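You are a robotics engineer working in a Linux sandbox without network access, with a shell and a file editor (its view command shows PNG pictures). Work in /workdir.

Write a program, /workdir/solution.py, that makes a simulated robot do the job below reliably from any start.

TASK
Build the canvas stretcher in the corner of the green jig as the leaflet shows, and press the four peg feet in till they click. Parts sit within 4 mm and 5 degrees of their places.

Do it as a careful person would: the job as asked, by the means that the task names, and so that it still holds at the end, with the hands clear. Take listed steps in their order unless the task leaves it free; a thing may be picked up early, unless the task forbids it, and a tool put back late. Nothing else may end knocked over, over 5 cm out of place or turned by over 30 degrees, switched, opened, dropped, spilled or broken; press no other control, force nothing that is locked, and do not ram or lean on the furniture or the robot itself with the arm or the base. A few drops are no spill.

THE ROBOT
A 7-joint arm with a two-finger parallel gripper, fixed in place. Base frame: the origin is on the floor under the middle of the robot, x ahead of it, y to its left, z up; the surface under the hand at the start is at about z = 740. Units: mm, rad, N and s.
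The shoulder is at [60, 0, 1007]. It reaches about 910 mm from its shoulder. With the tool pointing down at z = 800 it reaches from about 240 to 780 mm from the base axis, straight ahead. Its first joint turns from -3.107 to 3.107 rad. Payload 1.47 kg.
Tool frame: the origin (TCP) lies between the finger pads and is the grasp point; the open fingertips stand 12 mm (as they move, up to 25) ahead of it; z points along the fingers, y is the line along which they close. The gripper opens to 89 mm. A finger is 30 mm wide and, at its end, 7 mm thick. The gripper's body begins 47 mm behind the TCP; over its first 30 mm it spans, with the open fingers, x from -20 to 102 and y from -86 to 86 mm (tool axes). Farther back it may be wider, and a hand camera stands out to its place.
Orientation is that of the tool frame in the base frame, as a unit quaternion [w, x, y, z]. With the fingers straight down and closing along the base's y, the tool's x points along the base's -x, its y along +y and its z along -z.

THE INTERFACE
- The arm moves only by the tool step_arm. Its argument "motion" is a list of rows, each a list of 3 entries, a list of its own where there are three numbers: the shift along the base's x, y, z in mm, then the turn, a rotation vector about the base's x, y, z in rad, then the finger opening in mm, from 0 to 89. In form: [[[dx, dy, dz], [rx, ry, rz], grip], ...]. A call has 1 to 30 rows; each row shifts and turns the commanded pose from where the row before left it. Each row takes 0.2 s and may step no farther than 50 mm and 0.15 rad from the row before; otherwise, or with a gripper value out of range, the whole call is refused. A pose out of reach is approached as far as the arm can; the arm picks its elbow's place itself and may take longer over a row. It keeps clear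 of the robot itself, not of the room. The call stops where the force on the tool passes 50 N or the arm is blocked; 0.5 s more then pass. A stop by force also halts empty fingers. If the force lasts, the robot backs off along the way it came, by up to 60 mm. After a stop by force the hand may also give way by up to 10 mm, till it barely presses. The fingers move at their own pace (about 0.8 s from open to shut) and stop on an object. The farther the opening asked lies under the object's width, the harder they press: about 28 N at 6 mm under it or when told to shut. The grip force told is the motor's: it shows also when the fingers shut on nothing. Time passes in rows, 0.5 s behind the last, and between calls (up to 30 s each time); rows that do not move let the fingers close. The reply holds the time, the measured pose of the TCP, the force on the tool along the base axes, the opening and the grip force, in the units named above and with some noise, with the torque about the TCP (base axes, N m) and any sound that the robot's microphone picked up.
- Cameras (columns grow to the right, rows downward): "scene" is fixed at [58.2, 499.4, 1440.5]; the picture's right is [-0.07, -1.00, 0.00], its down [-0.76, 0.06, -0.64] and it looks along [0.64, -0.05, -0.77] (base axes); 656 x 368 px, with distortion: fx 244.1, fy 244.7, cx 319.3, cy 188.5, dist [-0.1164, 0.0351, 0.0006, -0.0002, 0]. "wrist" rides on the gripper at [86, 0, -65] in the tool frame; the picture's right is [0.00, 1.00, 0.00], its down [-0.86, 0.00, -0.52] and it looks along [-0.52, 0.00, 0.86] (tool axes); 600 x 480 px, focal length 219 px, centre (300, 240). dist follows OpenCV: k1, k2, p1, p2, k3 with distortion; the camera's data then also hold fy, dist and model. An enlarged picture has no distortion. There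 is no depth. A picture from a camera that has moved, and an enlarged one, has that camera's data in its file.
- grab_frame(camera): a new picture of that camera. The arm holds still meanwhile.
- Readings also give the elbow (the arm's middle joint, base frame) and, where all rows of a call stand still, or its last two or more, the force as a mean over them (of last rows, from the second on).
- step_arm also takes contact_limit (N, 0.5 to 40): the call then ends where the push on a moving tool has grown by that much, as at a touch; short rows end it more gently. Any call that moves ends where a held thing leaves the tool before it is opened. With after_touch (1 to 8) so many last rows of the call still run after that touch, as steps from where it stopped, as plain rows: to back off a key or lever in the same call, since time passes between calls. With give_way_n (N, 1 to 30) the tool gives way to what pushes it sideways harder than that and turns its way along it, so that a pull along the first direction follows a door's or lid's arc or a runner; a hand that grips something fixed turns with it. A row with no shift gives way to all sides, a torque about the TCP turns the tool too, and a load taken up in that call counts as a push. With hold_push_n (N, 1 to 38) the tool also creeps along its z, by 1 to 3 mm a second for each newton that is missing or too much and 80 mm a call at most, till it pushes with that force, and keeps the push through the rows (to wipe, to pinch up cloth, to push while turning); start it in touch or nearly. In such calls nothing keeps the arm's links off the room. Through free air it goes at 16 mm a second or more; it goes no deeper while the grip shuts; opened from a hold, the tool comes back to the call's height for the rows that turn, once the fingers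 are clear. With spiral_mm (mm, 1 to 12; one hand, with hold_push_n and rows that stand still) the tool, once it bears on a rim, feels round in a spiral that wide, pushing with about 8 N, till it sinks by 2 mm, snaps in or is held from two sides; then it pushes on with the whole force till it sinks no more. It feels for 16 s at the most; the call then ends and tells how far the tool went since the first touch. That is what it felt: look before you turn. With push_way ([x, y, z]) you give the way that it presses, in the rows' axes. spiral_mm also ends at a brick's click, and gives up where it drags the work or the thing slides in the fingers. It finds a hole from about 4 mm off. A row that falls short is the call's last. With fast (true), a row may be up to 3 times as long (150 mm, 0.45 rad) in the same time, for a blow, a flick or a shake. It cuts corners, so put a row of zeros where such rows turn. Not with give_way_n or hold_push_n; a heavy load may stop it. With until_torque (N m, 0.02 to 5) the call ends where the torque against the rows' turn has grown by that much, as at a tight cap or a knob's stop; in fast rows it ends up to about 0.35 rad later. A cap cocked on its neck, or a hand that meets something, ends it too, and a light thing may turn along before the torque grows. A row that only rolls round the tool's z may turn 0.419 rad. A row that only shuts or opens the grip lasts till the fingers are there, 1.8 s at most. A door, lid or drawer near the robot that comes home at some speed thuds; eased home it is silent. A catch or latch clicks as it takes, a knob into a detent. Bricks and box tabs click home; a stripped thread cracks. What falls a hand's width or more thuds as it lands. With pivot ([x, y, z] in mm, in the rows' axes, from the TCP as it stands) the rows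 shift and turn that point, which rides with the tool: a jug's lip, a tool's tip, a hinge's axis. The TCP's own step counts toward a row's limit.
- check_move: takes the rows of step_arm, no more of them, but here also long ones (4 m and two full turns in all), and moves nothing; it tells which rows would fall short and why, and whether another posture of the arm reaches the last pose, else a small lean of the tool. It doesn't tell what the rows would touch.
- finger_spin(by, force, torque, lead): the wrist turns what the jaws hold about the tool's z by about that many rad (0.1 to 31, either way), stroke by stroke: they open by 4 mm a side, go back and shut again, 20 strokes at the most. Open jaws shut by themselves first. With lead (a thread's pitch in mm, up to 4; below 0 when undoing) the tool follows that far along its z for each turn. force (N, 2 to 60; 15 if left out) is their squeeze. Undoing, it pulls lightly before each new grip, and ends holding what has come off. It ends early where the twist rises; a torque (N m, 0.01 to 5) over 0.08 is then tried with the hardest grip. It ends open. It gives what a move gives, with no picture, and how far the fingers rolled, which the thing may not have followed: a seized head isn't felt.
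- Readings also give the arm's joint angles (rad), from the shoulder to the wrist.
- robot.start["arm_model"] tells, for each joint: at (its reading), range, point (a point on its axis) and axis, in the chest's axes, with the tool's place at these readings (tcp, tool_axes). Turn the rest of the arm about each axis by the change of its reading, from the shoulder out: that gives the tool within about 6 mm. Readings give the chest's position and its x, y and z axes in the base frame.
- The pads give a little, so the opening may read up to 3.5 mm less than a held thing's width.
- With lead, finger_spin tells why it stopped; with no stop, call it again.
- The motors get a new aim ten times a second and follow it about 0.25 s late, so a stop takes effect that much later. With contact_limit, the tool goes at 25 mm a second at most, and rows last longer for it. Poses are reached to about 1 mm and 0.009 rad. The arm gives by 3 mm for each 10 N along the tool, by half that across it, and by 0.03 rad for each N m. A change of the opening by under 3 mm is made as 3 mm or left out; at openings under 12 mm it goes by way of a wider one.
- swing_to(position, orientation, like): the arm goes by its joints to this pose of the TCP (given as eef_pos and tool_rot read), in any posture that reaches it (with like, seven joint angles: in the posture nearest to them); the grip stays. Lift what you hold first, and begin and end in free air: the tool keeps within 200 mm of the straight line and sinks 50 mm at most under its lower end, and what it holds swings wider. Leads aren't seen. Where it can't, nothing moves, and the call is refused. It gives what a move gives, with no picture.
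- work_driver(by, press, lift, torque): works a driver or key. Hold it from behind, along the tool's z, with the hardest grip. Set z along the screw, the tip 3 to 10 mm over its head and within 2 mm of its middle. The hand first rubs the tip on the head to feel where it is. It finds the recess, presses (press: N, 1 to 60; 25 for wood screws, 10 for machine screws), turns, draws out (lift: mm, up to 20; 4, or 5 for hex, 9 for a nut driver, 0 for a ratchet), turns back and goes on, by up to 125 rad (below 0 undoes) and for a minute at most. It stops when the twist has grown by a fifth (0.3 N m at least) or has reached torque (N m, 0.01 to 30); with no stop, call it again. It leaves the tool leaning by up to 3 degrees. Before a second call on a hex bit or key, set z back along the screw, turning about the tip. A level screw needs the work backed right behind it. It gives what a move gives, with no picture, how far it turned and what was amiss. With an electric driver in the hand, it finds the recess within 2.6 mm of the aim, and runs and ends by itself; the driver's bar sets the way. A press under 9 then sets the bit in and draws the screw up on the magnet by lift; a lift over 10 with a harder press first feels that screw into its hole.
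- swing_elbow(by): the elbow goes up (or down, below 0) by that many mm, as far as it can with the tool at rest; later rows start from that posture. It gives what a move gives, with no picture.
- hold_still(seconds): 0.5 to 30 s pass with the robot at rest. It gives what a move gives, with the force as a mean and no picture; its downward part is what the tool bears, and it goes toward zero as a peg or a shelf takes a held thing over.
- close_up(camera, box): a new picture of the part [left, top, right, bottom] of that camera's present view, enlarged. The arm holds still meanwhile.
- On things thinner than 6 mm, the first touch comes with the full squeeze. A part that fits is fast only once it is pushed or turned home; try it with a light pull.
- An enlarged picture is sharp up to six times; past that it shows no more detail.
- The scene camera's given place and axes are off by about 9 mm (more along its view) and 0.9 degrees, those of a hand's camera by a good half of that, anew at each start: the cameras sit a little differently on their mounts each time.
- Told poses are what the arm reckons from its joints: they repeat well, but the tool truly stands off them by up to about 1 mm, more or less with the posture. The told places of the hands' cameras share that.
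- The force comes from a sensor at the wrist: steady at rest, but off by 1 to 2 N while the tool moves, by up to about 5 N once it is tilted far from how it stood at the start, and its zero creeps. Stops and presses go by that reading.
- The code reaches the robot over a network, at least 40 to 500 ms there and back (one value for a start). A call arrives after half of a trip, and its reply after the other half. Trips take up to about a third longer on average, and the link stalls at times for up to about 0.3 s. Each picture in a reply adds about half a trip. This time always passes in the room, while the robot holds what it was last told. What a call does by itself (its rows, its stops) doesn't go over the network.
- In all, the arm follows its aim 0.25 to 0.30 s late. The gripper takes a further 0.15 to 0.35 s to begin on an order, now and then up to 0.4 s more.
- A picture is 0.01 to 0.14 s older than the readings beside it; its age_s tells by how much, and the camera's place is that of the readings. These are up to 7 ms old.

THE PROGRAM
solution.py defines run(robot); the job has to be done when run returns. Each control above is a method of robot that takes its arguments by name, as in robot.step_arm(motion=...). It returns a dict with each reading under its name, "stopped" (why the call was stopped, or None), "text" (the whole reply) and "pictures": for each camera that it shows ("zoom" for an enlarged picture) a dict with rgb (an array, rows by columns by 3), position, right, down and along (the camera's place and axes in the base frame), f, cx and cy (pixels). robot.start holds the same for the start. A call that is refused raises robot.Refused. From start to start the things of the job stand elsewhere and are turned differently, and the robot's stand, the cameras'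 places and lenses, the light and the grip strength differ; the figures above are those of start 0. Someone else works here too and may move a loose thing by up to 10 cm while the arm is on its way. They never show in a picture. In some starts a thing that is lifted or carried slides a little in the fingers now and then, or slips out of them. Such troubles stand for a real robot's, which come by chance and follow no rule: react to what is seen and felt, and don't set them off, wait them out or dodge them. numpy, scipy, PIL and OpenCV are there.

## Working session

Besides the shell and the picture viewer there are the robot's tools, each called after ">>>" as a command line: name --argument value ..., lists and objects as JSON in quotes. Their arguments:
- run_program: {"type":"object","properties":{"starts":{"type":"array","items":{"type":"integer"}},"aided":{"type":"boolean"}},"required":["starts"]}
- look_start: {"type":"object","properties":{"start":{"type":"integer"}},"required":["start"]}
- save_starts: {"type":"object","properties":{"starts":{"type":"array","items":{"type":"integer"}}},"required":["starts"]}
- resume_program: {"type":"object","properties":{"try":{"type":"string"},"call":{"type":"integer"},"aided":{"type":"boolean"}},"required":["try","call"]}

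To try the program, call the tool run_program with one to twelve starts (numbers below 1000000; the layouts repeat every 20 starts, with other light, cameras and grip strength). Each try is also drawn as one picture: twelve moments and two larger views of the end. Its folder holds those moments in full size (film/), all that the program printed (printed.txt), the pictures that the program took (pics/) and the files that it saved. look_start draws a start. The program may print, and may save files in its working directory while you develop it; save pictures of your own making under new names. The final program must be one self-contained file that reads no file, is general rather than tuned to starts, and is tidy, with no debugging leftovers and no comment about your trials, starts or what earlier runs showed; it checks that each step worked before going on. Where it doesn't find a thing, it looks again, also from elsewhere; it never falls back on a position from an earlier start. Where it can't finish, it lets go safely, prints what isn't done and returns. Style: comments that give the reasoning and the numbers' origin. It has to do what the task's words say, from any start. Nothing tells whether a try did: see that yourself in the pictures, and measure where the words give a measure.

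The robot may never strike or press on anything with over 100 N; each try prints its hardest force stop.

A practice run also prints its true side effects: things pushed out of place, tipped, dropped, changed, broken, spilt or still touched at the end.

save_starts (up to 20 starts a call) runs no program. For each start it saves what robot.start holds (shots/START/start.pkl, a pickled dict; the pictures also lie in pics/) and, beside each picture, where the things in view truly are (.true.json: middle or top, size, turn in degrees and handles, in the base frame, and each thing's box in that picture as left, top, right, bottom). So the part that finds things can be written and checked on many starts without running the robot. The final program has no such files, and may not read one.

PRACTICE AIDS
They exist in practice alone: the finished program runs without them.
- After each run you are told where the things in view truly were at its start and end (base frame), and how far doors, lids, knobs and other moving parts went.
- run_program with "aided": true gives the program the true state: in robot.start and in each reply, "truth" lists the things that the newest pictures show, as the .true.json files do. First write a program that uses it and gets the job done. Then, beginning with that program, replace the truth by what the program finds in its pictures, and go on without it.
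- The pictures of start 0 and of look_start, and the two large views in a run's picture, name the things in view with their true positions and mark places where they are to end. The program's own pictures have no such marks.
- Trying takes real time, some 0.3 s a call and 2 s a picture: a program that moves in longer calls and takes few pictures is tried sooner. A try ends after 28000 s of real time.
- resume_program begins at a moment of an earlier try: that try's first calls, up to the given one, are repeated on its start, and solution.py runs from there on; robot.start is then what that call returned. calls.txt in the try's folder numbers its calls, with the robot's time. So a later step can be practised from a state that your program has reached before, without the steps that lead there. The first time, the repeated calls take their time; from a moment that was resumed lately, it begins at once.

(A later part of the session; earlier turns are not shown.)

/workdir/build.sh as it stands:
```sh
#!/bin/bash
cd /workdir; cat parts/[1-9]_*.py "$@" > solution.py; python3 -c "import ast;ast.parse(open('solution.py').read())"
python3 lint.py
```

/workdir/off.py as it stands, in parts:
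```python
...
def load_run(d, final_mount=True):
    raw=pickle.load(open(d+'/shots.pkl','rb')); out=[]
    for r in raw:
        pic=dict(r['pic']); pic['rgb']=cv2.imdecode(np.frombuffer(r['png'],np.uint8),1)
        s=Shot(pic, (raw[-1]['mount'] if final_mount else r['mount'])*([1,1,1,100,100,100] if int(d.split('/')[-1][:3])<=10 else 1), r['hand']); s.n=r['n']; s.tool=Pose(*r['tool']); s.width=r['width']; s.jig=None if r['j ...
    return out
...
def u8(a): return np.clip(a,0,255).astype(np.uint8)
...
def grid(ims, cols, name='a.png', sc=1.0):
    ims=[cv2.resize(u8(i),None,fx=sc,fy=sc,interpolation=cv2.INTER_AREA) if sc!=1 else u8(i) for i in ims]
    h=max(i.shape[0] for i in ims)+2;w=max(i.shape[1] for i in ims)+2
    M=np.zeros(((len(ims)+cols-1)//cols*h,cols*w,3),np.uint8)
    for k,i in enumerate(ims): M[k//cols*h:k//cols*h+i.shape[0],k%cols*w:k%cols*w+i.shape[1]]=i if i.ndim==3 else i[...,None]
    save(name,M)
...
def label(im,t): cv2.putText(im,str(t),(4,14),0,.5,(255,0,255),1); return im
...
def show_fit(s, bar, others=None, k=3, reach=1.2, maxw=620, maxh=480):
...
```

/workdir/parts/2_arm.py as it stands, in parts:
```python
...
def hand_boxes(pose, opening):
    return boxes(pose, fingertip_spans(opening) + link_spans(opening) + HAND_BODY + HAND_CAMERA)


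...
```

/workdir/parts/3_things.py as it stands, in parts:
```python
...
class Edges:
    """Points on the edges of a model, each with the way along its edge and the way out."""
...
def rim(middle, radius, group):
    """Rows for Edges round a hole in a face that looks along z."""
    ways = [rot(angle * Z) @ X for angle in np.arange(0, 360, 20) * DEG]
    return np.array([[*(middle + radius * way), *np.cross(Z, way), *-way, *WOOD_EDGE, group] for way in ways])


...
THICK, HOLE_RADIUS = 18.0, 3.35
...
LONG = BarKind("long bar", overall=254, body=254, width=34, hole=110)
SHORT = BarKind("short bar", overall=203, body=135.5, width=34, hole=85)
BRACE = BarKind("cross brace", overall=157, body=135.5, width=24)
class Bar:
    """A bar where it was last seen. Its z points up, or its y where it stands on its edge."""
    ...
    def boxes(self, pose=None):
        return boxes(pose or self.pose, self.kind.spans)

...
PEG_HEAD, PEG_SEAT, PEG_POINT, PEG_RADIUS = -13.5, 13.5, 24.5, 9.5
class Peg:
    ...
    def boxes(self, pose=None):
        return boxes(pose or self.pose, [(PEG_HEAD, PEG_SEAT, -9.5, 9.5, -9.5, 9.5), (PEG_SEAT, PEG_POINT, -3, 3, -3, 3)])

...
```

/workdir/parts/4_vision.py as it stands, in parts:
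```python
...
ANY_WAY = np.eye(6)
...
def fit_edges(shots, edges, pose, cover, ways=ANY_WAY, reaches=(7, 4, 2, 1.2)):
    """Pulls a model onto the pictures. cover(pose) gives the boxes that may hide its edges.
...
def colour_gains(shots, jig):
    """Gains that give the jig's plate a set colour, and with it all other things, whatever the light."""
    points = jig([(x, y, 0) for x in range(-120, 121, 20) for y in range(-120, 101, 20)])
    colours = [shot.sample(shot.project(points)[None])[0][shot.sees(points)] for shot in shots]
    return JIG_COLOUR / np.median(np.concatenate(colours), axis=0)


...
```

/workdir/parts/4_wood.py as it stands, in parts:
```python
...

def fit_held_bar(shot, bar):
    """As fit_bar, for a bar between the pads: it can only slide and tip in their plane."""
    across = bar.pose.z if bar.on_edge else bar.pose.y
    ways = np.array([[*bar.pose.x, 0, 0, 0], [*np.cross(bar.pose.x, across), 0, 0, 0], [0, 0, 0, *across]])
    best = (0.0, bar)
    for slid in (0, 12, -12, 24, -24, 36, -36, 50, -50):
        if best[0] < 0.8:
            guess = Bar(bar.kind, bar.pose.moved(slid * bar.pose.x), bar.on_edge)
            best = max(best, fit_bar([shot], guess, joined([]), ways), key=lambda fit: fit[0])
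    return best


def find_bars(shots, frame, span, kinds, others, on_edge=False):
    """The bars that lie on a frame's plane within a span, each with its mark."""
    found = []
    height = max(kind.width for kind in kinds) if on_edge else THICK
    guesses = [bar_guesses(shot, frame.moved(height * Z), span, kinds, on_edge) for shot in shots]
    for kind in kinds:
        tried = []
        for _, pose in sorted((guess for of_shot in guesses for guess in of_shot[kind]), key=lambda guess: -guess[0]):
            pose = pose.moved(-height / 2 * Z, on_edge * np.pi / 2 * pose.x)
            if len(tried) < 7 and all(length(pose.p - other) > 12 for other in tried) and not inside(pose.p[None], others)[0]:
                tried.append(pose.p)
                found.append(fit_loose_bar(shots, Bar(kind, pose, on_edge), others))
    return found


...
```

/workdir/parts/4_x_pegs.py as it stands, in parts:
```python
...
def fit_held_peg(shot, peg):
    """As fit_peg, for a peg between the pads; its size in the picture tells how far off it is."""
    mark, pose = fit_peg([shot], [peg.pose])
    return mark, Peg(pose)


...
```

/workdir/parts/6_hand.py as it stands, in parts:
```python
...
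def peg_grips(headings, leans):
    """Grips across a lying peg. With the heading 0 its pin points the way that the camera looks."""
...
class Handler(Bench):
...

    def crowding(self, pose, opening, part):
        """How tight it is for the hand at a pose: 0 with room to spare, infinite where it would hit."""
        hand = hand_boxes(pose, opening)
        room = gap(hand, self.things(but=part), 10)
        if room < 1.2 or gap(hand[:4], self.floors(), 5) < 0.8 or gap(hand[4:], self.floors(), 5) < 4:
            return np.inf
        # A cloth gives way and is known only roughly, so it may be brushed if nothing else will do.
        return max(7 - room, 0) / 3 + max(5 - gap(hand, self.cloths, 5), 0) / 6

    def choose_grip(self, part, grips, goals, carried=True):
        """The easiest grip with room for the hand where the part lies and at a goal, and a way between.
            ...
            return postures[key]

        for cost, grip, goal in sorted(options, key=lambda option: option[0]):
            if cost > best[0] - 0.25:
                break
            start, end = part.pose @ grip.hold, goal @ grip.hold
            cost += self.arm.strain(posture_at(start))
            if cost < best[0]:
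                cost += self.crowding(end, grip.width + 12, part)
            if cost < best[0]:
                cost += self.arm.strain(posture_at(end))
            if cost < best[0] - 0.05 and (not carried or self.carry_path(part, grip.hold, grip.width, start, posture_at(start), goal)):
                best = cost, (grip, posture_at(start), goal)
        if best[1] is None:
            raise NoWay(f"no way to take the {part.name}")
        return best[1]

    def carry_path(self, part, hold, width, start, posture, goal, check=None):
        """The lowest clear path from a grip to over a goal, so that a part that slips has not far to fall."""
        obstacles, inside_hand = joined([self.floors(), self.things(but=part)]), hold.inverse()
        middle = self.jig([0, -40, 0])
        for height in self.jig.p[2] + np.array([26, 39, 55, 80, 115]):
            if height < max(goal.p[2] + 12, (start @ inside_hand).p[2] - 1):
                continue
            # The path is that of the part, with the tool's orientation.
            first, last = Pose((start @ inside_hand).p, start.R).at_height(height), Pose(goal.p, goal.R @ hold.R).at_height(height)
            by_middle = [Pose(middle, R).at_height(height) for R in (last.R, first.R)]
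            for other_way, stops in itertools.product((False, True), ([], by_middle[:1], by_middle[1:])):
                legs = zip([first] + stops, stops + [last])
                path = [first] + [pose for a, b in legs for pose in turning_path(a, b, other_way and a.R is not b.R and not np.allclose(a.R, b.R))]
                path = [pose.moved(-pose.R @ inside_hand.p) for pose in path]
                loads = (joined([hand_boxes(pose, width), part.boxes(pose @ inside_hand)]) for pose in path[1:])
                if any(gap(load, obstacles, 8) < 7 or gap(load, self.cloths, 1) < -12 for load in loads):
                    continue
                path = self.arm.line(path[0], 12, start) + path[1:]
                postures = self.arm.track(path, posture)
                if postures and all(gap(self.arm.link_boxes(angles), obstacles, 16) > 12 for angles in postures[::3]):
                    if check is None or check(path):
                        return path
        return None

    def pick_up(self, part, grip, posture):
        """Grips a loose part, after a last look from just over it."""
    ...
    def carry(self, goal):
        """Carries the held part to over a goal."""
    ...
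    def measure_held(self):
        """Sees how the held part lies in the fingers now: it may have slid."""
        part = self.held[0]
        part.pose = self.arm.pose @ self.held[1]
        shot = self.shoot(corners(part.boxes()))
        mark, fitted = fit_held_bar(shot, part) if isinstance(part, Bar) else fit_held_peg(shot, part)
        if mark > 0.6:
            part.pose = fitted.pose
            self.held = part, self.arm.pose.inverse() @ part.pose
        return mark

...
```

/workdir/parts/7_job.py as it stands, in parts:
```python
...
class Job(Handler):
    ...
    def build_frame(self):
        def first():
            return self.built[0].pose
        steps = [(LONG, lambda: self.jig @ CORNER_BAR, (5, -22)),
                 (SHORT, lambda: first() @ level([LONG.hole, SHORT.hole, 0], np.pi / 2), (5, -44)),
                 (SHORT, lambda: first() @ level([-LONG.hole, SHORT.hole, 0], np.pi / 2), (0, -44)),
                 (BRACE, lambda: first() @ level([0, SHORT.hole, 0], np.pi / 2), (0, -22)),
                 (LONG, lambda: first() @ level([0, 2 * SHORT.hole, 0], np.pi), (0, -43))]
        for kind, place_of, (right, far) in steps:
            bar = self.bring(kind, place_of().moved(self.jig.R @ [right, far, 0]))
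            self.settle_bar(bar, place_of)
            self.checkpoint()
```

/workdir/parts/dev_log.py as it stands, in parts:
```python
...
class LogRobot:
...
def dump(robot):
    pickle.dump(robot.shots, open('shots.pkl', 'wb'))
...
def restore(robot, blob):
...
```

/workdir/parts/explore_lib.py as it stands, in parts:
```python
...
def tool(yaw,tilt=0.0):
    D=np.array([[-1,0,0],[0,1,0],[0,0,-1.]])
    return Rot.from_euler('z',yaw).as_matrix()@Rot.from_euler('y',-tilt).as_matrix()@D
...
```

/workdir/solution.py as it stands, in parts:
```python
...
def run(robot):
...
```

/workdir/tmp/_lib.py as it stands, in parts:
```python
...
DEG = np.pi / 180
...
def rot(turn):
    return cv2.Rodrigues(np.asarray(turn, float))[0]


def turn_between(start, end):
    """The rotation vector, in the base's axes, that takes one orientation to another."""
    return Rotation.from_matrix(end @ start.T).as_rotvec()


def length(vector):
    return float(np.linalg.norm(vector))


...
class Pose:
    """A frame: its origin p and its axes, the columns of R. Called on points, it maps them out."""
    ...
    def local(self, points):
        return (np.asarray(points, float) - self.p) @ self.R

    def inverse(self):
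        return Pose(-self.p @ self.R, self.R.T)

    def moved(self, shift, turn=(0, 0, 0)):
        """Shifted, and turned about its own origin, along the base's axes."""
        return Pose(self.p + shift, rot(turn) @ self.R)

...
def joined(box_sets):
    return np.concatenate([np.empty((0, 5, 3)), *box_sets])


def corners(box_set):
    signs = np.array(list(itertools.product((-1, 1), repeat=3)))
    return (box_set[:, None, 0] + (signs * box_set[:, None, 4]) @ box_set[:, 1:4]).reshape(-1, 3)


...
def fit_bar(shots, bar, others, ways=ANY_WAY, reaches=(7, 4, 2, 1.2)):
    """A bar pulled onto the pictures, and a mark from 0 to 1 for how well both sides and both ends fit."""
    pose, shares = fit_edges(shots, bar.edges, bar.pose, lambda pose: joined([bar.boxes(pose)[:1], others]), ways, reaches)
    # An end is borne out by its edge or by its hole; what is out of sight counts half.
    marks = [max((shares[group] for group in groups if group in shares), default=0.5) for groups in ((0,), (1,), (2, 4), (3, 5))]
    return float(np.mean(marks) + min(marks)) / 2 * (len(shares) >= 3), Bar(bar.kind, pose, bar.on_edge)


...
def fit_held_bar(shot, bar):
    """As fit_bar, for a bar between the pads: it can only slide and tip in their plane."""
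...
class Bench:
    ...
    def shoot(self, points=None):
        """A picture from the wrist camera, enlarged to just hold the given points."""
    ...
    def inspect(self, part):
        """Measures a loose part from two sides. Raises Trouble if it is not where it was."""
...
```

```bash
cd /workdir && sed -n '/^6[5-9] /,$p' runs/014_start0/log.txt | cut -c1-170; cat > tmp/v.py <<'EOF'
from off import *
d=sys.argv[1]; S=load_run(glob.glob('/workdir/runs/%s*'%d)[0]); ns=[int(a) for a in sys.argv[3:]]
print([s.n for s in S])
by={s.n:s for s in S}
ims=[label(u8((by[n] if n>=0 else S[n]).rgb).copy(),n) for n in ns]
if ims: grid(ims,int(sys.argv[2]),sc=1.0 if len(ims)<=4 else 0.7)
EOF
./py tmp/v.py 014 2 -1 -2
```

```text
66 111s step_arm n18 d[208.5 -95.1  30.9] w1.50 g0  -> [479.3, 424.0, 805.8] F [-0.2, 0.1, -0.5] w 34.0 q   
67 grab_frame {'camera': 'wrist'}
68 113s step_arm n1 d[0. 0. 0.] w0.00 g0  -> [479.3, 422.7, 805.4] F [-0.1, -0.1, -0.5] w 34.0 q   
69 114s step_arm n4 d[  0.   0. -13.] w0.00 g0 {'contact_limit': 4.0} -> [479.6, 422.9, 793.1] F [0.1, 0.1, -0.6] w 34.0 q   
70 117s step_arm n13 d[  0.   0. -10.] w0.00 g0 {'contact_limit': 3.0} -> [479.8, 423.1, 788.9] F [0.0, 0.0, 0.3] w 34.0 q  {'stopped in row 9': "the force on the tool ch
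71 118s step_arm n1 d[0. 0. 0.] w0.00 g48  -> [479.8, 423.1, 788.9] F [0.1, -0.1, 0.1] w 47.6 q   
72 120s step_arm n3 d[ 0.  0. 45.] w0.00 g48  -> [479.6, 423.1, 833.6] F [-0.2, -0.1, 0.0] w 47.6 q   
73 120s step_arm n1 d[ 0.   0.  16.3] w0.00 g48  -> [479.3, 422.7, 849.8] F [-0.1, -0.3, 0.1] w 47.6 q   
74 123s swing_to  -> [382.9, 326.2, 986.5] F [-0.2, 0.2, 0.4] w 47.6 q [ 0.8 -0.2  0.   2.2  0.   0.9 -0. ]  
75 close_up {'camera': 'wrist', 'box': [143, 24, 451, 270]}
76 125s step_arm n1 d[0. 0. 0.] w0.00 g58  -> [382.9, 326.1, 986.4] F [-0.4, 0.1, 0.4] w 57.5 q   
77 128s swing_to  -> [479.5, 423.4, 850.0] F [0.2, -0.3, 0.0] w 57.5 q [0.8 0.5 0.  1.6 0.  1.  1.6]  
78 129s step_arm n1 d[-0.6 -0.1 -9.3] w0.00 g58  -> [478.1, 423.5, 841.2] F [-0.1, 0.0, 0.2] w 57.5 q   
79 130s step_arm n4 d[ -3.5  -3.5 -14. ] w0.00 g58  -> [474.8, 420.1, 826.3] F [0.3, -0.1, 0.2] w 57.5 q   
80 132s step_arm n4 d[ 0.6 -0.3 -3. ] w0.00 g58  -> [474.9, 419.2, 823.1] F [0.1, 0.0, 0.0] w 57.5 q   
81 135s step_arm n10 d[  0.   0. -28.] w0.00 g58 {'contact_limit': 4.0} -> [474.8, 419.5, 795.5] F [-0.1, -0.1, -0.1] w 57.5 q   
82 136s step_arm n4 d[1.8 1.8 0. ] w0.00 g58  -> [477.0, 421.3, 795.7] F [-0.2, -0.1, 0.3] w 57.5 q   
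83 138s step_arm n3 d[1.7 1.8 0. ] w0.00 g58  -> [479.0, 422.8, 795.1] F [0.0, -0.1, -0.1] w 57.5 q   
84 140s step_arm n1 d[0. 0. 0.] w0.00 g0  -> [479.0, 422.9, 795.5] F [0.0, -0.1, 0.5] w 34.0 q   
   DBG taken [ 0.36 -0.26 -0.24] [1.8 0.8 8.3]
85 141s step_arm n3 d[-2.6  2.6  0.2] w0.00 g0 {'contact_limit': 3.0} -> [476.0, 425.3, 795.6] F [0.4, 0.0, 0.0] w 34.0 q   
86 142s step_arm n3 d[2.1 2.1 0. ] w0.00 g0 {'contact_limit': 3.0} -> [478.1, 428.0, 795.6] F [-0.2, -0.3, 0.4] w 34.0 q   
   DBG lead [-0.19 -0.29 -0.34] [1.8 0.8 8.3]
87 144s step_arm n5 d[3.  2.7 0.3] w0.01 g0 {'contact_limit': 3.0} -> [480.7, 430.1, 795.9] F [0.0, -0.1, -0.1] w 34.0 q   
   DBG trued [ 0.17 -0.96 -0.04] [ 0.   0.  -1.7]
88 146s step_arm n7 d[7.9 7.9 0. ] w0.00 g0 {'contact_limit': 3.0} -> [488.8, 437.7, 796.2] F [-0.1, 0.0, 0.1] w 34.0 q   
89 150s step_arm n14 d[3.9 3.9 0. ] w0.00 g0 {'contact_limit': 3.0} -> [492.1, 441.1, 796.2] F [-0.4, -0.4, 0.2] w 34.0 q  {'stopped in row 14': "the force on the tool ch
   DBG end [0.44 0.24 0.26] [-4.5  0.3  2. ]
90 151s step_arm n1 d[0. 0. 0.] w0.00 g58  -> [492.2, 441.3, 796.5] F [-0.1, 0.1, 0.0] w 58.1 q   
91 153s step_arm n3 d[ 0.  0. 45.] w0.00 g58  -> [491.8, 441.2, 841.2] F [0.1, 0.1, 0.1] w 58.1 q   
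92 154s step_arm n1 d[0.  0.  9.3] w0.00 g58  -> [492.2, 441.3, 850.6] F [-0.2, 0.0, -0.1] w 58.1 q   
93 156s swing_to  -> [382.3, 326.0, 986.0] F [-0.2, 0.1, 0.3] w 58.1 q [ 0.8 -0.2  0.   2.2  0.   0.9 -0. ]  
94 close_up {'camera': 'wrist', 'box': [143, 23, 452, 270]}
95 158s hold_still {'seconds': 0.5} -> [382.8, 326.0, 986.1] F [-0.1, 0.2, 0.5] w 58.1 q   
96 161s swing_to  -> [455.0, 293.9, 859.1] F [-0.5, 0.7, 0.8] w 58.1 q [ 0.6  0.1  0.1  2.4 -1.1  0.3  1.6]  
97 close_up {'camera': 'wrist', 'box': [256, 33, 550, 268]}
98 164s swing_to  -> [585.8, 104.1, 895.2] F [0.0, 0.0, 0.1] w 58.1 q [ 0.2  0.3  0.   1.9 -0.   1.   0. ]  
99 close_up {'camera': 'wrist', 'box': [0, 29, 318, 284]}
101 167s step_arm n5 d[ 18.8 127.4 -75.1] w0.59 g58  -> [604.5, 231.1, 820.3] F [-0.4, 0.1, 0.4] w 58.1 q   
102 close_up {'camera': 'wrist', 'box': [143, 127, 445, 368]}
103 169s step_arm n5 d[ -0.2   0.2 -14. ] w0.00 g58  -> [604.2, 230.8, 805.9] F [-0.2, 0.0, 0.0] w 58.1 q   
104 170s step_arm n4 d[ 0.1  0.8 -3. ] w0.01 g58  -> [604.6, 231.5, 802.6] F [0.2, 0.1, 0.2] w 58.1 q   
105 173s step_arm n10 d[ -0.  -0. -28.] w0.00 g58 {'contact_limit': 4.0} -> [604.5, 231.5, 774.7] F [0.0, 0.2, 0.3] w 58.1 q   
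106 175s step_arm n1 d[0. 0. 0.] w0.00 g0  -> [604.3, 231.5, 774.5] F [-0.1, 0.1, 0.2] w 34.0 q   
108 180s step_arm n21 d[-255.7  215.3   43. ] w0.00 g0  -> [350.1, 447.7, 817.9] F [0.0, 0.1, -0.4] w 34.0 q   
109 close_up {'camera': 'wrist', 'box': [112, 141, 467, 425]}
110 182s step_arm n3 d[22.6 22.6  0. ] w0.11 g0  -> [372.2, 470.6, 818.5] F [0.2, 0.3, -0.6] w 34.0 q   
111 184s step_arm n9 d[  0.    0.  -34.2] w0.00 g0 {'contact_limit': 4.0} -> [372.0, 470.8, 807.6] F [-0.1, -0.4, 0.2] w 34.0 q  {'stopped in row 5': "the force on the to
[0, 2, 12, 14, 16, 18, 21, 25, 28, 32, 35, 38, 40, 42, 44, 47, 49, 53, 56, 60, 67, 75, 94, 97, 99, 102, 109]
```

View /workdir/tmp/a.png

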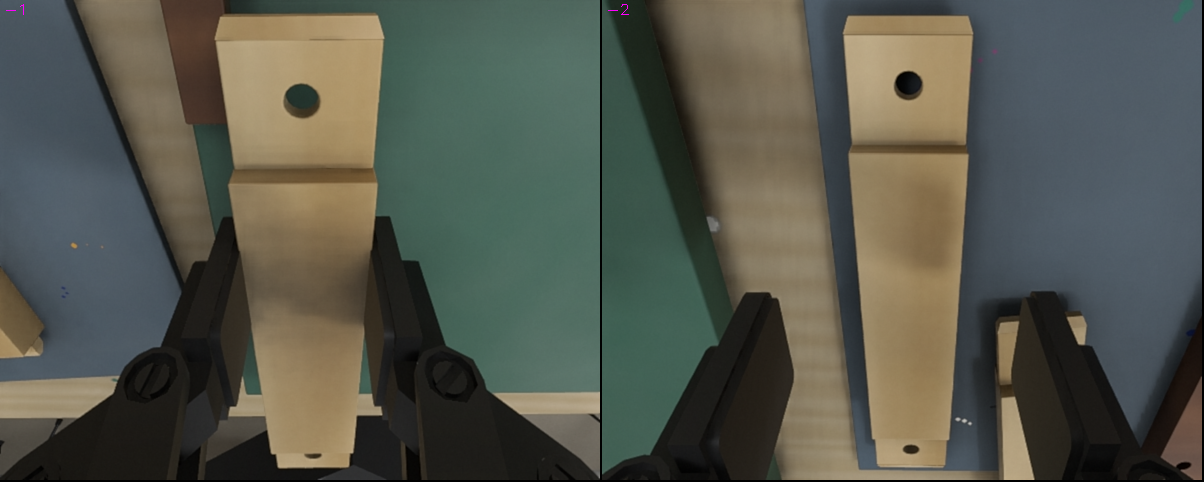

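```bash
cd /workdir && cat >> off.py <<'EOF'
def run_of(d):
    dd=glob.glob('/workdir/runs/%s*'%d)[0]; S=load_run(dd)
    if S[0].jig is None:
        g=colour_gains(S[2:6],S[12].jig)
    else: g=np.ones(3)
    for s in S: s.rgb=(s.rgb*g).astype(np.float32)
    return {s.n:s for s in S}
EOF
cat > tmp/t12.py <<'EOF'
from off import *
ims=[]
for d,n,kind,x in (('014',109,SHORT,0),('014',67,LONG,0),('011',139,SHORT,0),('011',222,SHORT,0),('011',297,BRACE,0),('011',367,LONG,0)):
    s=run_of(d)[n]
    for x in ((0,) if kind is not LONG else (0,-96,96,32,-32)):
        pose=s.tool@Pose([x,0,25-14.5+9],np.diag([-1.,1,-1]))
        bar=Bar(kind,pose)
        m,f=fit_held_bar(s,bar); m2,f2=fit_bar([s],bar,joined([]),ANY_WAY,(7,4,2,1.2))
        print(d,n,x,round(m,2),s.tool.local(f.pose.p).round(1),'|',round(m2,2),s.tool.local(f2.pose.p).round(2),(turn_between(bar.pose.R,f2.pose.R)@s.tool.R/DEG).round(2))
        if x==0: ims.append(show_fit(s,f2,maxw=400))
grid(ims,6)
EOF
./py tmp/t12.py
```

```text
014 109 0 0.44 [-48.3   0.   19.2] | 0.43 [ 1.22 -1.44 21.85] [-2.91 -5.87 -0.33]
014 67 0 0.3 [12.8 -0.  16.1] | 0.68 [ 0.72 -1.12 19.8 ] [-0.25 -0.65  0.06]
014 67 -96 0.39 [-119.9   -0.    22.5] | 0.26 [-95.66  -1.28  18.8 ] [ 0.37 -0.42  0.07]
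014 67 96 0.21 [145.1   0.   18.2] | 0.35 [99.24 -1.14 21.21] [ 0.74 -1.01  0.02]
014 67 32 0.3 [12.8 -0.  16.1] | 0.52 [20.76 -1.09 20.  ] [-0.38 -0.7   0.05]
014 67 -32 0.3 [12.8  0.  16.1] | 0.29 [-13.99  -0.14  17.58] [-1.106e+01 -6.600e-01 -1.000e-02]
011 139 0 0.49 [-47.4   0.   19.2] | 0.41 [ 8.39 -2.47 19.15] [17.78 -6.26 -0.1 ]
011 222 0 0.58 [-33.4   0.   27.4] | 0.93 [-0.13 -0.9  25.54] [-0.02 -0.05  0.05]
011 297 0 0.67 [-12.4   0.   17.9] | 0.67 [ 0.42 -0.13 19.18] [-2.04  0.24  0.11]
011 367 0 0.69 [ 3.3 -0.  18.5] | 0.69 [-1.41 -0.39 19.32] [ 0.7  -0.18  0.11]
011 367 -96 0.65 [-138.7   -0.    16.7] | 0.31 [-97.1   -0.1   18.46] [-4.22 -0.01  0.16]
011 367 96 0.64 [142.3   0.   20.3] | 0.45 [101.19  -0.27  19.9 ] [ 1.51 -0.5   0.14]
011 367 32 0.69 [ 3.3  0.  18.5] | 0.52 [19.31 -0.1  19.15] [-1.92 -0.26  0.08]
011 367 -32 0.69 [ 3.3  0.  18.5] | 0.31 [-31.85  -0.38  19.16] [-0.03 -0.21  0.1 ]
```

View /workdir/tmp/a.png

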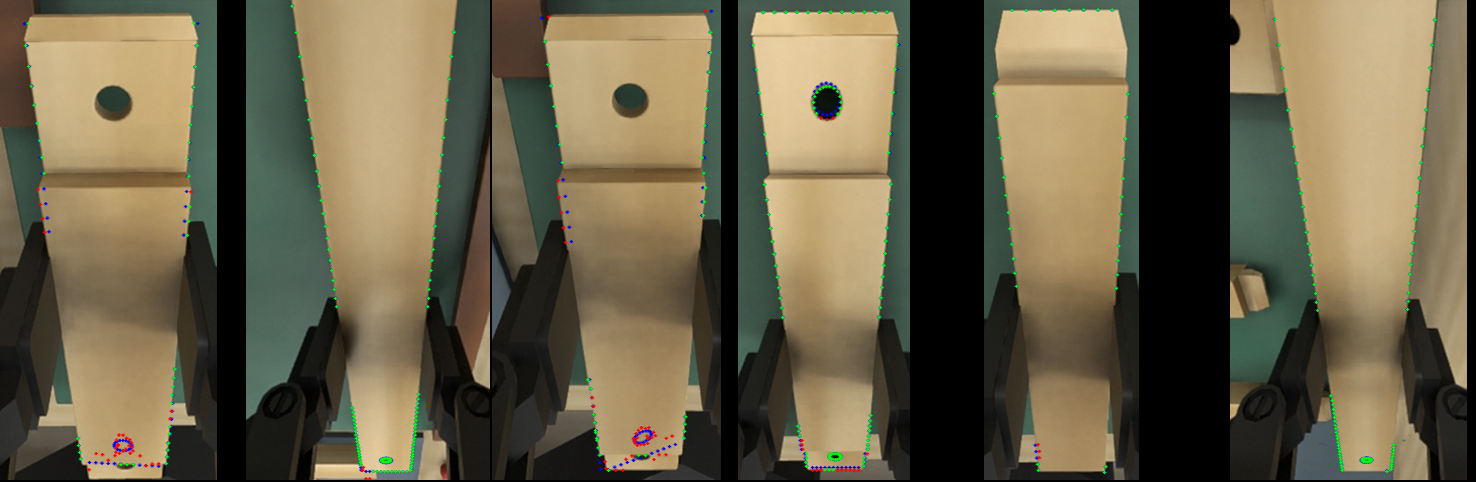

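```bash
cd /workdir && python3 - <<'EOF'
s=open('parts/4_wood.py').read()
old=s[s.index("def fit_held_bar("):s.index("def find_bars(")]
new='''def fit_held_bar(shot, bar):
    """As fit_bar, for a bar between the pads: it may have slid and tipped, but only in their plane."""
    across = bar.pose.z if bar.on_edge else bar.pose.y
    best = (0.0, bar)
    for slid, tipped in sorted(itertools.product((0, 10, -10, 20, -20, 32, -32), (0, 7, -7)), key=lambda way: length(way)):
        if best[0] < 0.8:
            guess = Bar(bar.kind, bar.pose.moved(slid * bar.pose.x, tipped * DEG * across), bar.on_edge)
            mark, fitted = fit_bar([shot], guess, joined([]))
            shift, turn = fitted.pose.p - bar.pose.p, turn_between(bar.pose.R, fitted.pose.R)
            if mark > best[0] + 0.05 and abs(shift @ across) < 3 and length(np.cross(turn, across)) < 5 * DEG:
                pose = bar.pose.moved(shift - (shift @ across) * across, (turn @ across) * across)
                best = mark, Bar(bar.kind, pose, bar.on_edge)
    return best


'''
open('parts/4_wood.py','w').write(s.replace(old,new))
EOF
cat > tmp/t12.py <<'EOF'
from off import *
import time
ims=[]
for d,n,kind,x,z in (('014',109,SHORT,32,19.5),('014',67,LONG,0,19.5),('011',68,LONG,-96,19.5),('011',139,SHORT,32,19.5),('011',222,SHORT,0,25),('011',297,BRACE,0,19.5),('011',367,LONG,0,19.5)):
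    s=run_of(d)[n]
    for dx in (0,14,-25):
        pose=s.tool@Pose([x+dx,0,z],np.diag([-1.,1,-1]))
        bar=Bar(kind,pose); t=time.time()
        m,f=fit_held_bar(s,bar); t=time.time()-t; m2,f2=fit_bar([s],f,joined([]),ANY_WAY,(4,2,1.2))
        print(d,n,dx,round(m,2),s.tool.local(f.pose.p).round(1),'%.1fs'%t,'|',round(m2,2),s.tool.local(f2.pose.p).round(2),(turn_between(bar.pose.R,f2.pose.R)@s.tool.R/DEG).round(2))
        if dx==0: ims.append(show_fit(s,f2,maxw=400))
grid(ims,7)
EOF
./py tmp/t12.py
```

```text
014 109 0 0.92 [-32.4  -0.   20. ] 0.5s | 0.92 [-32.42  -1.41  20.06] [ 0.35 -0.75 -0.28]
014 109 14 0.81 [-32.8   0.   20. ] 0.5s | 0.92 [-32.42  -1.41  20.06] [ 0.34 -0.75 -0.28]
014 109 -25 0.92 [-32.4   0.   20. ] 0.2s | 0.92 [-32.42  -1.41  20.06] [ 0.34 -0.75 -0.28]
014 67 0 0.68 [ 0.7 -0.  19.8] 0.7s | 0.68 [ 0.72 -1.12 19.8 ] [-0.25 -0.65  0.06]
014 67 14 0.68 [ 0.7 -0.  19.8] 0.7s | 0.68 [ 0.72 -1.12 19.8 ] [-0.24 -0.65  0.06]
014 67 -25 0.68 [ 0.7 -0.  19.8] 0.7s | 0.68 [ 0.72 -1.12 19.8 ] [-0.25 -0.65  0.06]
011 68 0 0.38 [-137.3   -0.    43.3] 0.5s | 0.36 [-137.24    0.6    43.32] [ 3.26  6.1  -1.66]
011 68 14 0.25 [-133.9   -0.    32.5] 0.5s | 0.27 [-1.3219e+02  1.2000e-01  4.2900e+01] [-3.72  7.77 -0.26]
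011 68 -25 0.34 [-225.6    0.    23.6] 0.5s | 0.47 [-226.34   17.23   22.39] [ -7.34 -17.46  -8.44]
011 139 0 0.91 [-31.3   0.   20. ] 0.3s | 0.93 [-31.42  -1.33  20.  ] [ 0.01 -0.8  -0.26]
011 139 14 0.62 [ 5.5 -0.  19.6] 0.4s | 0.39 [-29.76  -1.37  19.77] [-0.1  -1.02 -0.29]
011 139 -25 0.93 [-31.4  -0.   20. ] 0.1s | 0.93 [-31.42  -1.33  20.  ] [ 0.01 -0.8  -0.26]
011 222 0 0.93 [-0.1 -0.  25.5] 0.0s | 0.93 [-0.13 -0.9  25.54] [-0.03 -0.04  0.05]
011 222 14 0.93 [-0.1 -0.  25.5] 0.1s | 0.93 [-0.13 -0.9  25.54] [-0.03 -0.04  0.05]
011 222 -25 0.93 [-0.1 -0.  25.5] 0.3s | 0.93 [-0.13 -0.9  25.54] [-0.03 -0.05  0.05]
011 297 0 0.67 [ 0.4 -0.  19.2] 0.4s | 0.67 [ 0.41 -0.39 19.33] [0.18 0.22 0.09]
011 297 14 0.67 [ 0.4 -0.  19.3] 0.4s | 0.67 [ 0.41 -0.39 19.33] [0.19 0.22 0.09]
011 297 -25 0.66 [-12.5   0.   19.4] 0.5s | 0.66 [-12.52  -0.33  19.37] [-0.54  0.28  0.1 ]
011 367 0 0.69 [-1.4 -0.  19.3] 0.4s | 0.69 [-1.41 -0.39 19.32] [ 0.71 -0.18  0.11]
011 367 14 0.69 [-1.4 -0.  19.3] 0.5s | 0.69 [-1.41 -0.39 19.32] [ 0.71 -0.18  0.11]
011 367 -25 0.69 [-1.3  0.  19.3] 0.4s | 0.69 [-1.4  -0.39 19.32] [ 0.7  -0.18  0.11]
```

View /workdir/tmp/a.png

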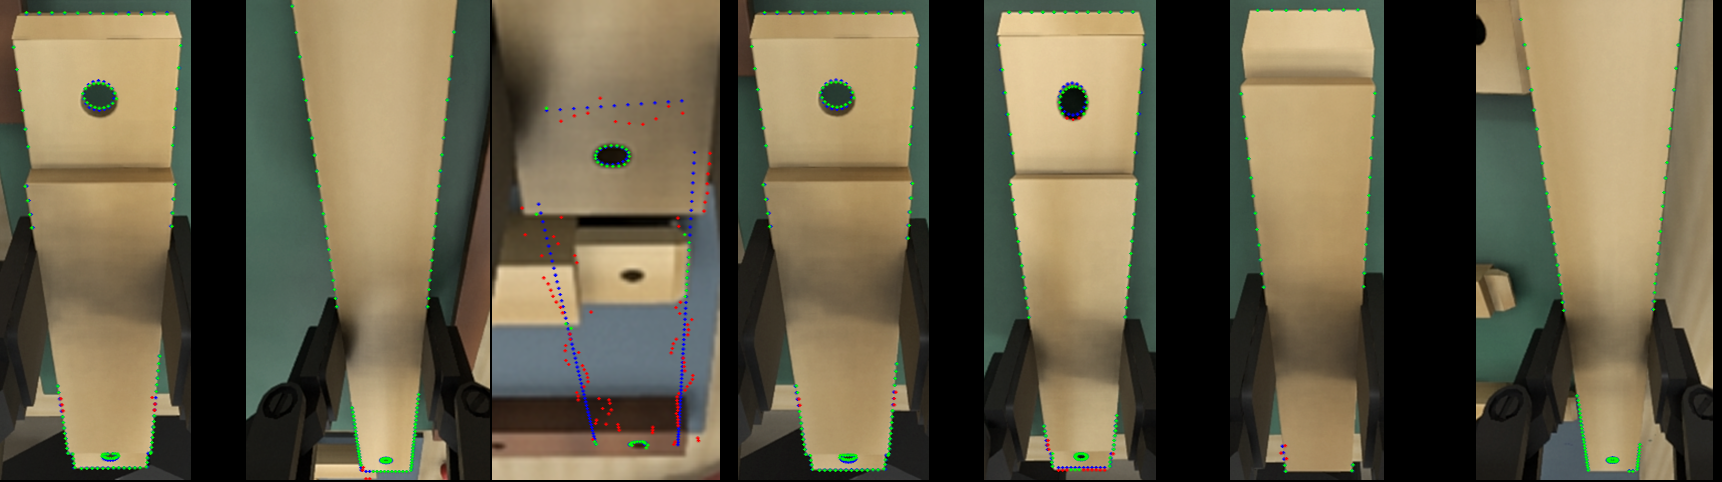

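```bash
cd /workdir && sed -i 's/        if mark > 0.6:/        if mark > 0.65:/' parts/6_hand.py && cat > resume.sh <<'EOF'
#!/bin/bash
# resume.sh RUN CALL 'python statements using b'   -> builds solution.py that restores a checkpoint
cd /workdir; d=$(ls -d runs/$1*)
{ echo "BLOB = '$(base64 -w0 $d/state_$2.pkl)'"
  echo "def run(robot):"; echo "    robot = LogRobot(robot)"; echo "    b = restore(robot, BLOB)"; echo "    try:"
  echo "$3" | sed 's/^/        /'; echo "    finally:"; echo "        dump(robot)"; } > tmp/dev_resume.py
./build.sh parts/dev_log.py tmp/dev_resume.py
EOF
chmod +x resume.sh; sed -i 's/        for kind, place_of, (right, far) in steps:/        for kind, place_of, (right, far) in steps[len(self.built):]:/' parts/7_job.py
./resume.sh 014 95 'b.build_frame()
for bar in b.built: print(bar.name, b.jig.local(bar.pose.p).round(2), round(wrap(bearing(bar.pose.x)-bearing(b.jig.x))/DEG,2))
for bar in (b.built[0], b.built[4]):
    for x in (-110, 110):
        h = bar.pose([x, 0, 9])
        b.look(h + 150*Z, h + np.array([(i, j, 0) for i in (-25, 25) for j in (-25, 25)]))
b.checkpoint()'; sed -n '94,96p' runs/014_start0/calls.txt | cut -c1-150
```

```text
94 156.6 s close_up
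95 157.9 s hold_still
96 160.7 s swing_to
```

>>> resume_program --try "runs/014_start0" --call 95

```text
start 0: the program ran to its end; ended at 543 s after 251 calls; force stops 0; side effects: none; picture: runs/015_start0/film.png
truly, at the start (base frame, mm): long bar middle [172.0, 597.0, 755.0], turned -131.0 degrees; long bar middle [271.0, 517.0, 755.0], turned -131.0 degrees; cross brace middle [207.0, 541.0, 755.0], turned -131.0 degrees; short bar middle [582.0, 209.0, 755.0], turned -135.0 degrees; short bar middle [553.0, 92.0, 755.0], turned -128.0 degrees; peg foot middle [559.0, -9.0, 749.0], turned 0.0 degrees; peg foot middle [654.0, 60.0, 755.0], turned 54.0 degrees; peg foot middle [716.0, 296.0, 749.0], turned -76.0 degrees; peg foot middle [771.0, 242.0, 749.0], turned -43.0 degrees; corner jig middle [421.0, 364.0, 754.0], turned -45.0 degrees; short bar board middle [626.0, 159.0, 749.0], turned -45.0 degrees
truly, at the end (base frame, mm): long bar middle [373.0, 321.0, 769.0], turned 135.0 degrees; long bar middle [492.0, 441.0, 769.0], turned -45.0 degrees; cross brace middle [432.0, 381.0, 769.0], turned -135.0 degrees; short bar middle [355.0, 459.0, 769.0], turned -135.0 degrees; short bar middle [510.0, 303.0, 769.0], turned 45.0 degrees; peg foot middle [559.0, -9.0, 749.0], turned 0.0 degrees; peg foot middle [653.0, 60.0, 755.0], turned 127.0 degrees; peg foot middle [716.0, 296.0, 749.0], turned -76.0 degrees; peg foot middle [771.0, 242.0, 749.0], turned -43.0 degrees; corner jig middle [421.0, 364.0, 754.0], turned -45.0 degrees; short bar board middle [626.0, 159.0, 749.0], turned -45.0 degrees; long bar board middle [220.0, 556.0, 743.0], turned -41.0 degrees; stretcher leaflet middle [724.0, 499.0, 873.0],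 turned -47.0 degrees
   bias 0.8 -0.44 marks [1.0, 0.99] jig [420.4 364.4] -45.08
short bar off [[0.87, -45.54], [1.06, -45.54]]
   bias 1.32 -0.04 marks [1.0, 0.68] jig [420.2 364.5] -45.07
short bar off [[-0.11, -0.32], [-1.57, -0.32]]
   bias 1.08 -0.03 marks [1.0, 0.68] jig [420.4 364.6] -45.11
short bar off [[-0.05, -0.24], [0.15, -0.24]]
checkpoint 163
   bias 0.97 0.11 marks [1.0, 0.68, 1.0] jig [420.3 364.4] -45.09
short bar off [[0.8, -45.29], [0.82, -45.29]]
   bias 0.92 0.23 marks [1.0, 0.69, 0.69] jig [420.2 364.3] -45.1
short bar off [[0.52, 0.25], [0.91, 0.25]]
checkpoint 218
   bias 0.85 -0.07 marks [1.0, 0.68, 0.69, 1.0] jig [420.2 364.5] -45.09
cross brace off [[0.62, -21.65], [0.74, -21.65]]
   bias 0.83 -0.07 marks [1.0, 0.69, 0.69, 0.69] jig [420.2 364.1] -45.1
cross brace off [[0.11, 0.39], [-0.07, 0.39]]
checkpoint 274
long bar off [[-1.62, -43.81], [-1.62, -42.71]]
   bias 0.21 -0.09 marks [1.0, 0.68, 0.69, 0.69, 1.0] jig [420.4 364.4] -45.1
long bar off [[-0.27, -35.99], [-0.27, -35.84]]
   bias 0.13 -0.12 marks [1.0, 0.0, 0.0, 0.0, 1.0] jig [420.4 364.5] -45.06
long bar off [[0.27, 0.94], [0.27, 0.88]]
checkpoint 333
long bar [ -3.84 104.75   9.  ] -179.98
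short bar [-113.75   19.89    9.  ] -89.98
short bar [106.91  20.18   9.  ] -90.01
cross brace [-3.51 19.99  9.  ] -89.84
long bar [ -3.5  -64.34   9.  ] 0.01
checkpoint 346
```

```bash
cd /workdir && grep -B1 DBG runs/015_start0/log.txt | grep -v '^--' | cut -c1-160 | tail -22; grep DBG runs/015_start0/log.txt | cut -c4-; ./py tmp/v.py 015 2 -1 -2 -3 -4
```

```text
265 419s step_arm n4 d[2.1 2.1 0.2] w0.00 g0 {'contact_limit': 3.0} -> [418.6, 367.0, 795.8] F [-0.2, 0.1, -0.1] w 24.1 q   
   DBG lead [-0.36 -0.37 -0.47] [ 0.   0.  -1.8]
266 421s step_arm n5 d[3.1 2.6 0.5] w0.00 g0 {'contact_limit': 3.0} -> [422.0, 369.8, 797.1] F [0.0, 0.1, 0.0] w 24.1 q   
   DBG trued [0.05 0.02 0.83] [ 0.   0.  -1.8]
268 427s step_arm n14 d[3.9 3.9 0. ] w0.00 g0 {'contact_limit': 3.0} -> [432.9, 381.0, 796.4] F [-0.7, -0.6, 0.1] w 24.1 q  {'stopped in row 14': "the force on 
   DBG end [-0.18  1.    0.13] [ 0.   0.  -1.8]
306 487s step_arm n1 d[0. 0. 0.] w0.00 g0  -> [305.8, 325.7, 795.9] F [-0.4, 0.0, 0.2] w 34.0 q   
   DBG taken [0.1  0.2  0.16] [ 1.1  2.6 -1.3]
308 489s step_arm n4 d[2.1 2.1 0. ] w0.00 g0 {'contact_limit': 3.0} -> [309.0, 326.7, 796.2] F [-0.3, 0.0, 0.0] w 34.0 q   
   DBG lead [0.03 0.17 0.26] [ 1.1  2.6 -1.3]
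309 491s step_arm n5 d[ 2.8  2.8 -0.3] w0.00 g0 {'contact_limit': 3.0} -> [312.2, 330.1, 796.2] F [-0.4, -1.0, 2.4] w 34.0 q   
   DBG trued [-0.12  0.83  0.26] [ 1.1  2.6 -1.3]
310 492s step_arm n19 d[23.4 23.3  0. ] w0.00 g0 {'contact_limit': 3.0} -> [311.9, 330.2, 796.2] F [-0.2, 0.1, -0.1] w 34.0 q  {'stopped in row 1': "the force o
   DBG end [ -0.4  -35.81   0.26] [ 1.1  2.6 -1.3]
323 512s step_arm n1 d[0. 0. 0.] w0.00 g0  -> [312.4, 329.8, 795.2] F [-0.8, -0.3, 0.5] w 34.0 q   
   DBG taken [ 0.33  0.04 -0.54] [-6.8  5.9 -1.9]
324 514s step_arm n4 d[2.3 1.9 0.2] w0.00 g0 {'contact_limit': 3.0} -> [314.3, 332.2, 795.1] F [-0.4, -0.1, 0.0] w 34.0 q   
   DBG lead [-0.31  0.08 -0.84] [-6.8  5.9 -1.9]
325 516s step_arm n5 d[3.  2.6 0.8] w0.01 g0 {'contact_limit': 3.0} -> [317.5, 334.9, 796.6] F [-0.3, 0.1, 0.2] w 34.0 q   
   DBG trued [0.04 0.26 0.66] [4.8 4.1 7. ]
327 523s step_arm n14 d[3.9 3.9 0. ] w0.00 g0 {'contact_limit': 3.0} -> [339.1, 355.1, 795.8] F [-0.4, -0.3, 0.1] w 34.0 q  {'stopped in row 14': "the force on 
   DBG end [ 0.98  0.87 -0.14] [ 2.2  5.2 -0.1]
DBG taken [-0.27 -0.19 -0.54] [-8.9 -0.6 -6.8]
DBG end [-0.27 -0.2  -0.74] [-8.9 -0.6 -6.8]
DBG taken [-0.18 -0.14 -0.24] [ 0.8  1.8 -1.5]
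DBG lead [-0.12 -0.11 -0.24] [ 0.8  1.8 -1.5]
DBG trued [-0.19 -0.92  0.36] [-6.  -4.  -1.5]
DBG end [ 0.25  0.63 -0.04] [-6.  -4.  -1.5]
DBG taken [-0.02  0.72  0.26] [-2.2  5.2 -2.3]
DBG end [0.12 0.38 0.16] [-2.2  5.2  0.3]
DBG taken [-0.34 -0.21 -0.24] [ 2.2 -5.2  2. ]
DBG end [-0.34 -0.22 -0.44] [ 2.2 -5.2  2. ]
DBG taken [ 0.04 -0.02 -0.24] [-2.9  3.4 -4.3]
DBG lead [-0.11  0.23 -0.34] [-2.9  3.4 -4.3]
DBG trued [ 0.17 -0.52  0.26] [ 1.1 -2.6  2.7]
DBG end [0.24 1.08 0.36] [-0.8 -1.8  4.6]
DBG taken [-0.51  0.5  -0.17] [-2.9  3.4 -0.6]
DBG end [-0.51  0.5  -0.37] [-2.9  3.4 -0.6]
DBG taken [-0.01  0.3   0.03] [ 0.   0.  -1.8]
DBG lead [-0.36 -0.37 -0.47] [ 0.   0.  -1.8]
DBG trued [0.05 0.02 0.83] [ 0.   0.  -1.8]
DBG end [-0.18  1.    0.13] [ 0.   0.  -1.8]
DBG taken [0.1  0.2  0.16] [ 1.1  2.6 -1.3]
DBG lead [0.03 0.17 0.26] [ 1.1  2.6 -1.3]
DBG trued [-0.12  0.83  0.26] [ 1.1  2.6 -1.3]
DBG end [ -0.4  -35.81   0.26] [ 1.1  2.6 -1.3]
DBG taken [ 0.33  0.04 -0.54] [-6.8  5.9 -1.9]
DBG lead [-0.31  0.08 -0.84] [-6.8  5.9 -1.9]
DBG trued [0.04 0.26 0.66] [4.8 4.1 7. ]
DBG end [ 0.98  0.87 -0.14] [ 2.2  5.2 -0.1]
[97, 99, 102, 109, 117, 131, 148, 162, 165, 167, 170, 178, 186, 200, 217, 220, 223, 227, 234, 242, 256, 273, 276, 278, 282, 289, 297, 315, 332, 336, 339, 342, 345]
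```

View /workdir/tmp/a.png

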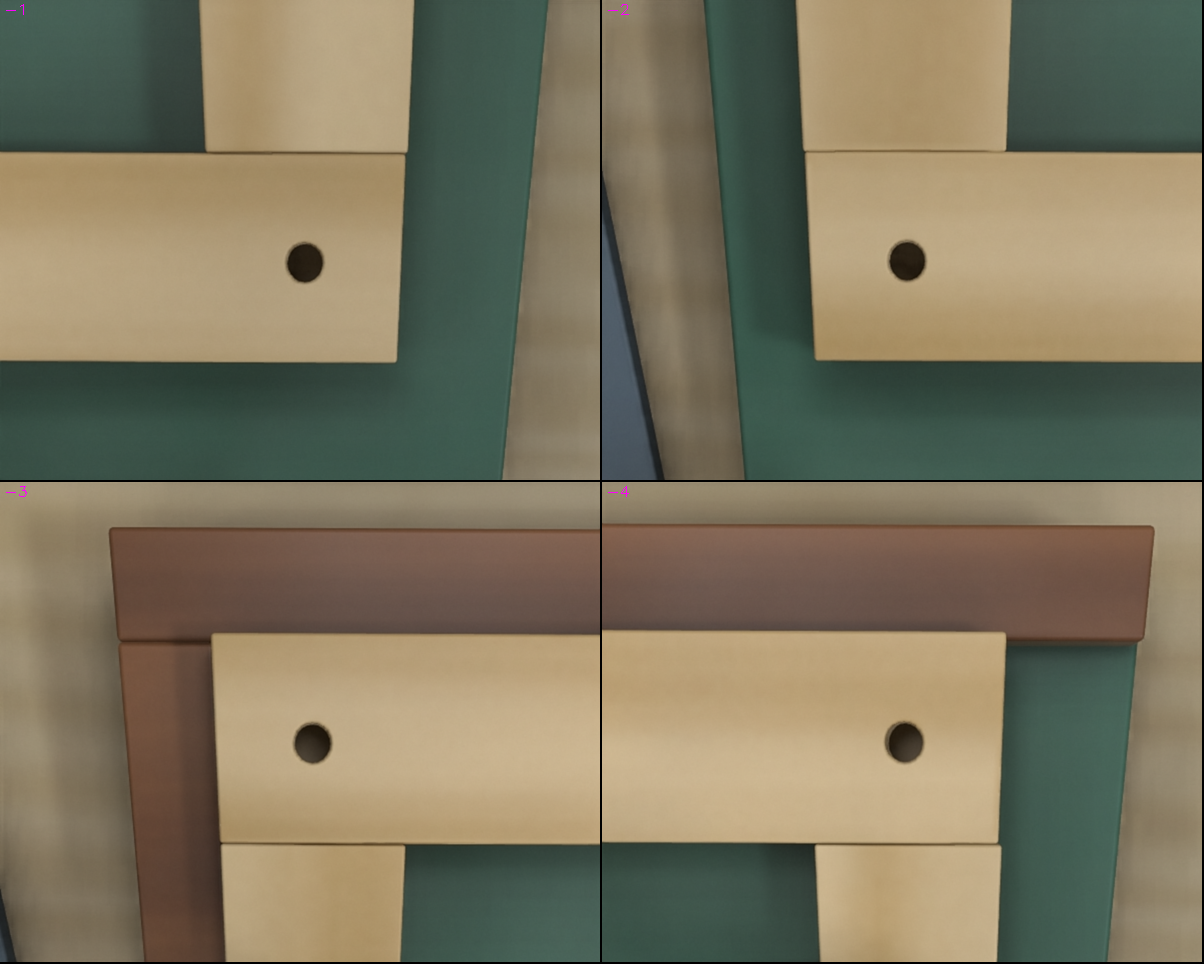

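```bash
cd /workdir
python3 - <<'EOF'
def sub(p, old, new, count=1):
    s=open(p).read(); assert old in s, (p, old); open(p,'w').write(s.replace(old,new,count))
sub('parts/6_hand.py','''    def crowding(self, pose, opening, part):
        """How tight it is for the hand at a pose: 0 with room to spare, infinite where it would hit."""
        hand = hand_boxes(pose, opening)
''','''    def crowding(self, pose, opening, part, sink=0.0):
        """How tight it is for the hand at a pose: 0 with room to spare, infinite where it would hit.

        All but the fingertips are taken to sink by so much more.
        """
        hand = hand_boxes(pose, opening)
        hand[4:, 0] -= sink * Z
''')
sub('parts/6_hand.py','cost += self.crowding(end, grip.width + 12, part)','cost += self.crowding(end, grip.width + 12, part, sink=9.0 * isinstance(part, Peg))')
sub('parts/6_hand.py','np.array([26, 39, 55, 80, 115])','np.array([26, 39, 57, 80, 115])')
sub('parts/4_wood.py','def fit_held_bar(','''def fit_hole(shot, middle, others):
    """The middle of a hole in a level face, from where it is expected, and the share of its rim that was found."""
    pose, shares = fit_edges([shot], Edges(rim(np.zeros(3), HOLE_RADIUS, 0)), Pose(middle), lambda _: others, ANY_WAY[:2], (4, 2.5, 1.5, 0.8))
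    return shares.get(0, 0.0), pose.p


def fit_held_bar(''')
EOF
cat >> parts/7_job.py <<'EOF'

    def holes(self):
        first, second = self.built[0], self.built[4]
        return [bar.pose([way * LONG.hole, 0, THICK / 2]) for bar in (first, second) for way in (1, -1)]

    def peg_goals(self, hole):
        return [Pose(hole + (PEG_POINT + 1) * Z, self.jig.R @ rot(angle * DEG * Z) @ rot(np.pi / 2 * Y)) for angle in range(0, 360, 30)]

    def fetch_peg(self, peg, hole):
        arm = self.arm
        self.inspect(peg)
        t = _time.time()
        grip, posture, goal = self.choose_grip(peg, peg_grips([0], (22, 26, 18, 32)), self.peg_goals(hole))
        print('peg', peg.pose.p.round(1), peg.pose.x.round(2), 'lean', round(np.degrees(np.arcsin(grip.hold.z[0]))), grip.opening, 'goal', (goal.z @ self.jig.R).round(2), round(_time.time() - t, 1))
        self.pick_up(peg, grip, posture)
        print('width', arm.width, 'z', arm.pose.p[2], 'held', self.held[1].p.round(2), self.held[1].x.round(3))
        self.carry(goal)
        return goal

    def aim_peg(self, hole):
        arm, peg = self.arm, self.held[0]
        arm.shift((hole[2] + 62 - (arm.aim @ self.held[1]).p[2]) * Z, step=15)
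        peg.pose = arm.pose @ self.held[1]
        shot = self.shoot(np.vstack([corners(peg.boxes()), hole + 12 * np.array([X, -X, Y, -Y])]))
        mark, fitted = fit_held_peg(shot, peg)
        inside_hand = arm.pose.inverse() @ fitted.pose
        share, seen = fit_hole(shot, hole, fitted.boxes())
        print('in hand', round(mark, 2), inside_hand.p.round(2), inside_hand.x.round(3), 'hole', round(share, 2), (seen - hole).round(2))
        R = rot(np.cross(fitted.pose.x, -Z)) @ arm.pose.R
        return Pose(seen - R @ inside_hand([PEG_POINT, 0, 0]), R)
EOF
./resume.sh 015 346 'arm = b.arm
hole = b.holes()[0]
peg = min((p for p in b.loose if isinstance(p, Peg)), key=lambda p: length(p.pose.p - np.array([656, 64, 755])))
goal = b.fetch_peg(peg, hole)
at = b.aim_peg(hole)
arm.arrive(at.moved(4 * Z), -Z)
b.shoot(corners(peg.boxes(arm.pose @ b.held[1])))
b.checkpoint()
f0 = np.array(arm.reply["wrist_force"])
for k in range(13):
    arm.shift(-1.1 * Z); f = np.array(arm.reply["wrist_force"]) - f0
    print((arm.pose.p - at.p).round(1), f.round(1), arm.width, {k: v for k, v in arm.reply.items() if "sound" in k or "heard" in k})
    if f[2] > 14: break
b.shoot(corners(peg.boxes(arm.pose @ b.held[1])))
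b.let_go(36)
b.loose.remove(peg); peg.pose = along_axis(hole + 18 * Z, -Z); b.built.append(peg)
b.look(hole + 120 * Z - 120 * b.jig.y, corners(peg.boxes()))
b.checkpoint()'
```

```text
(no output)
```

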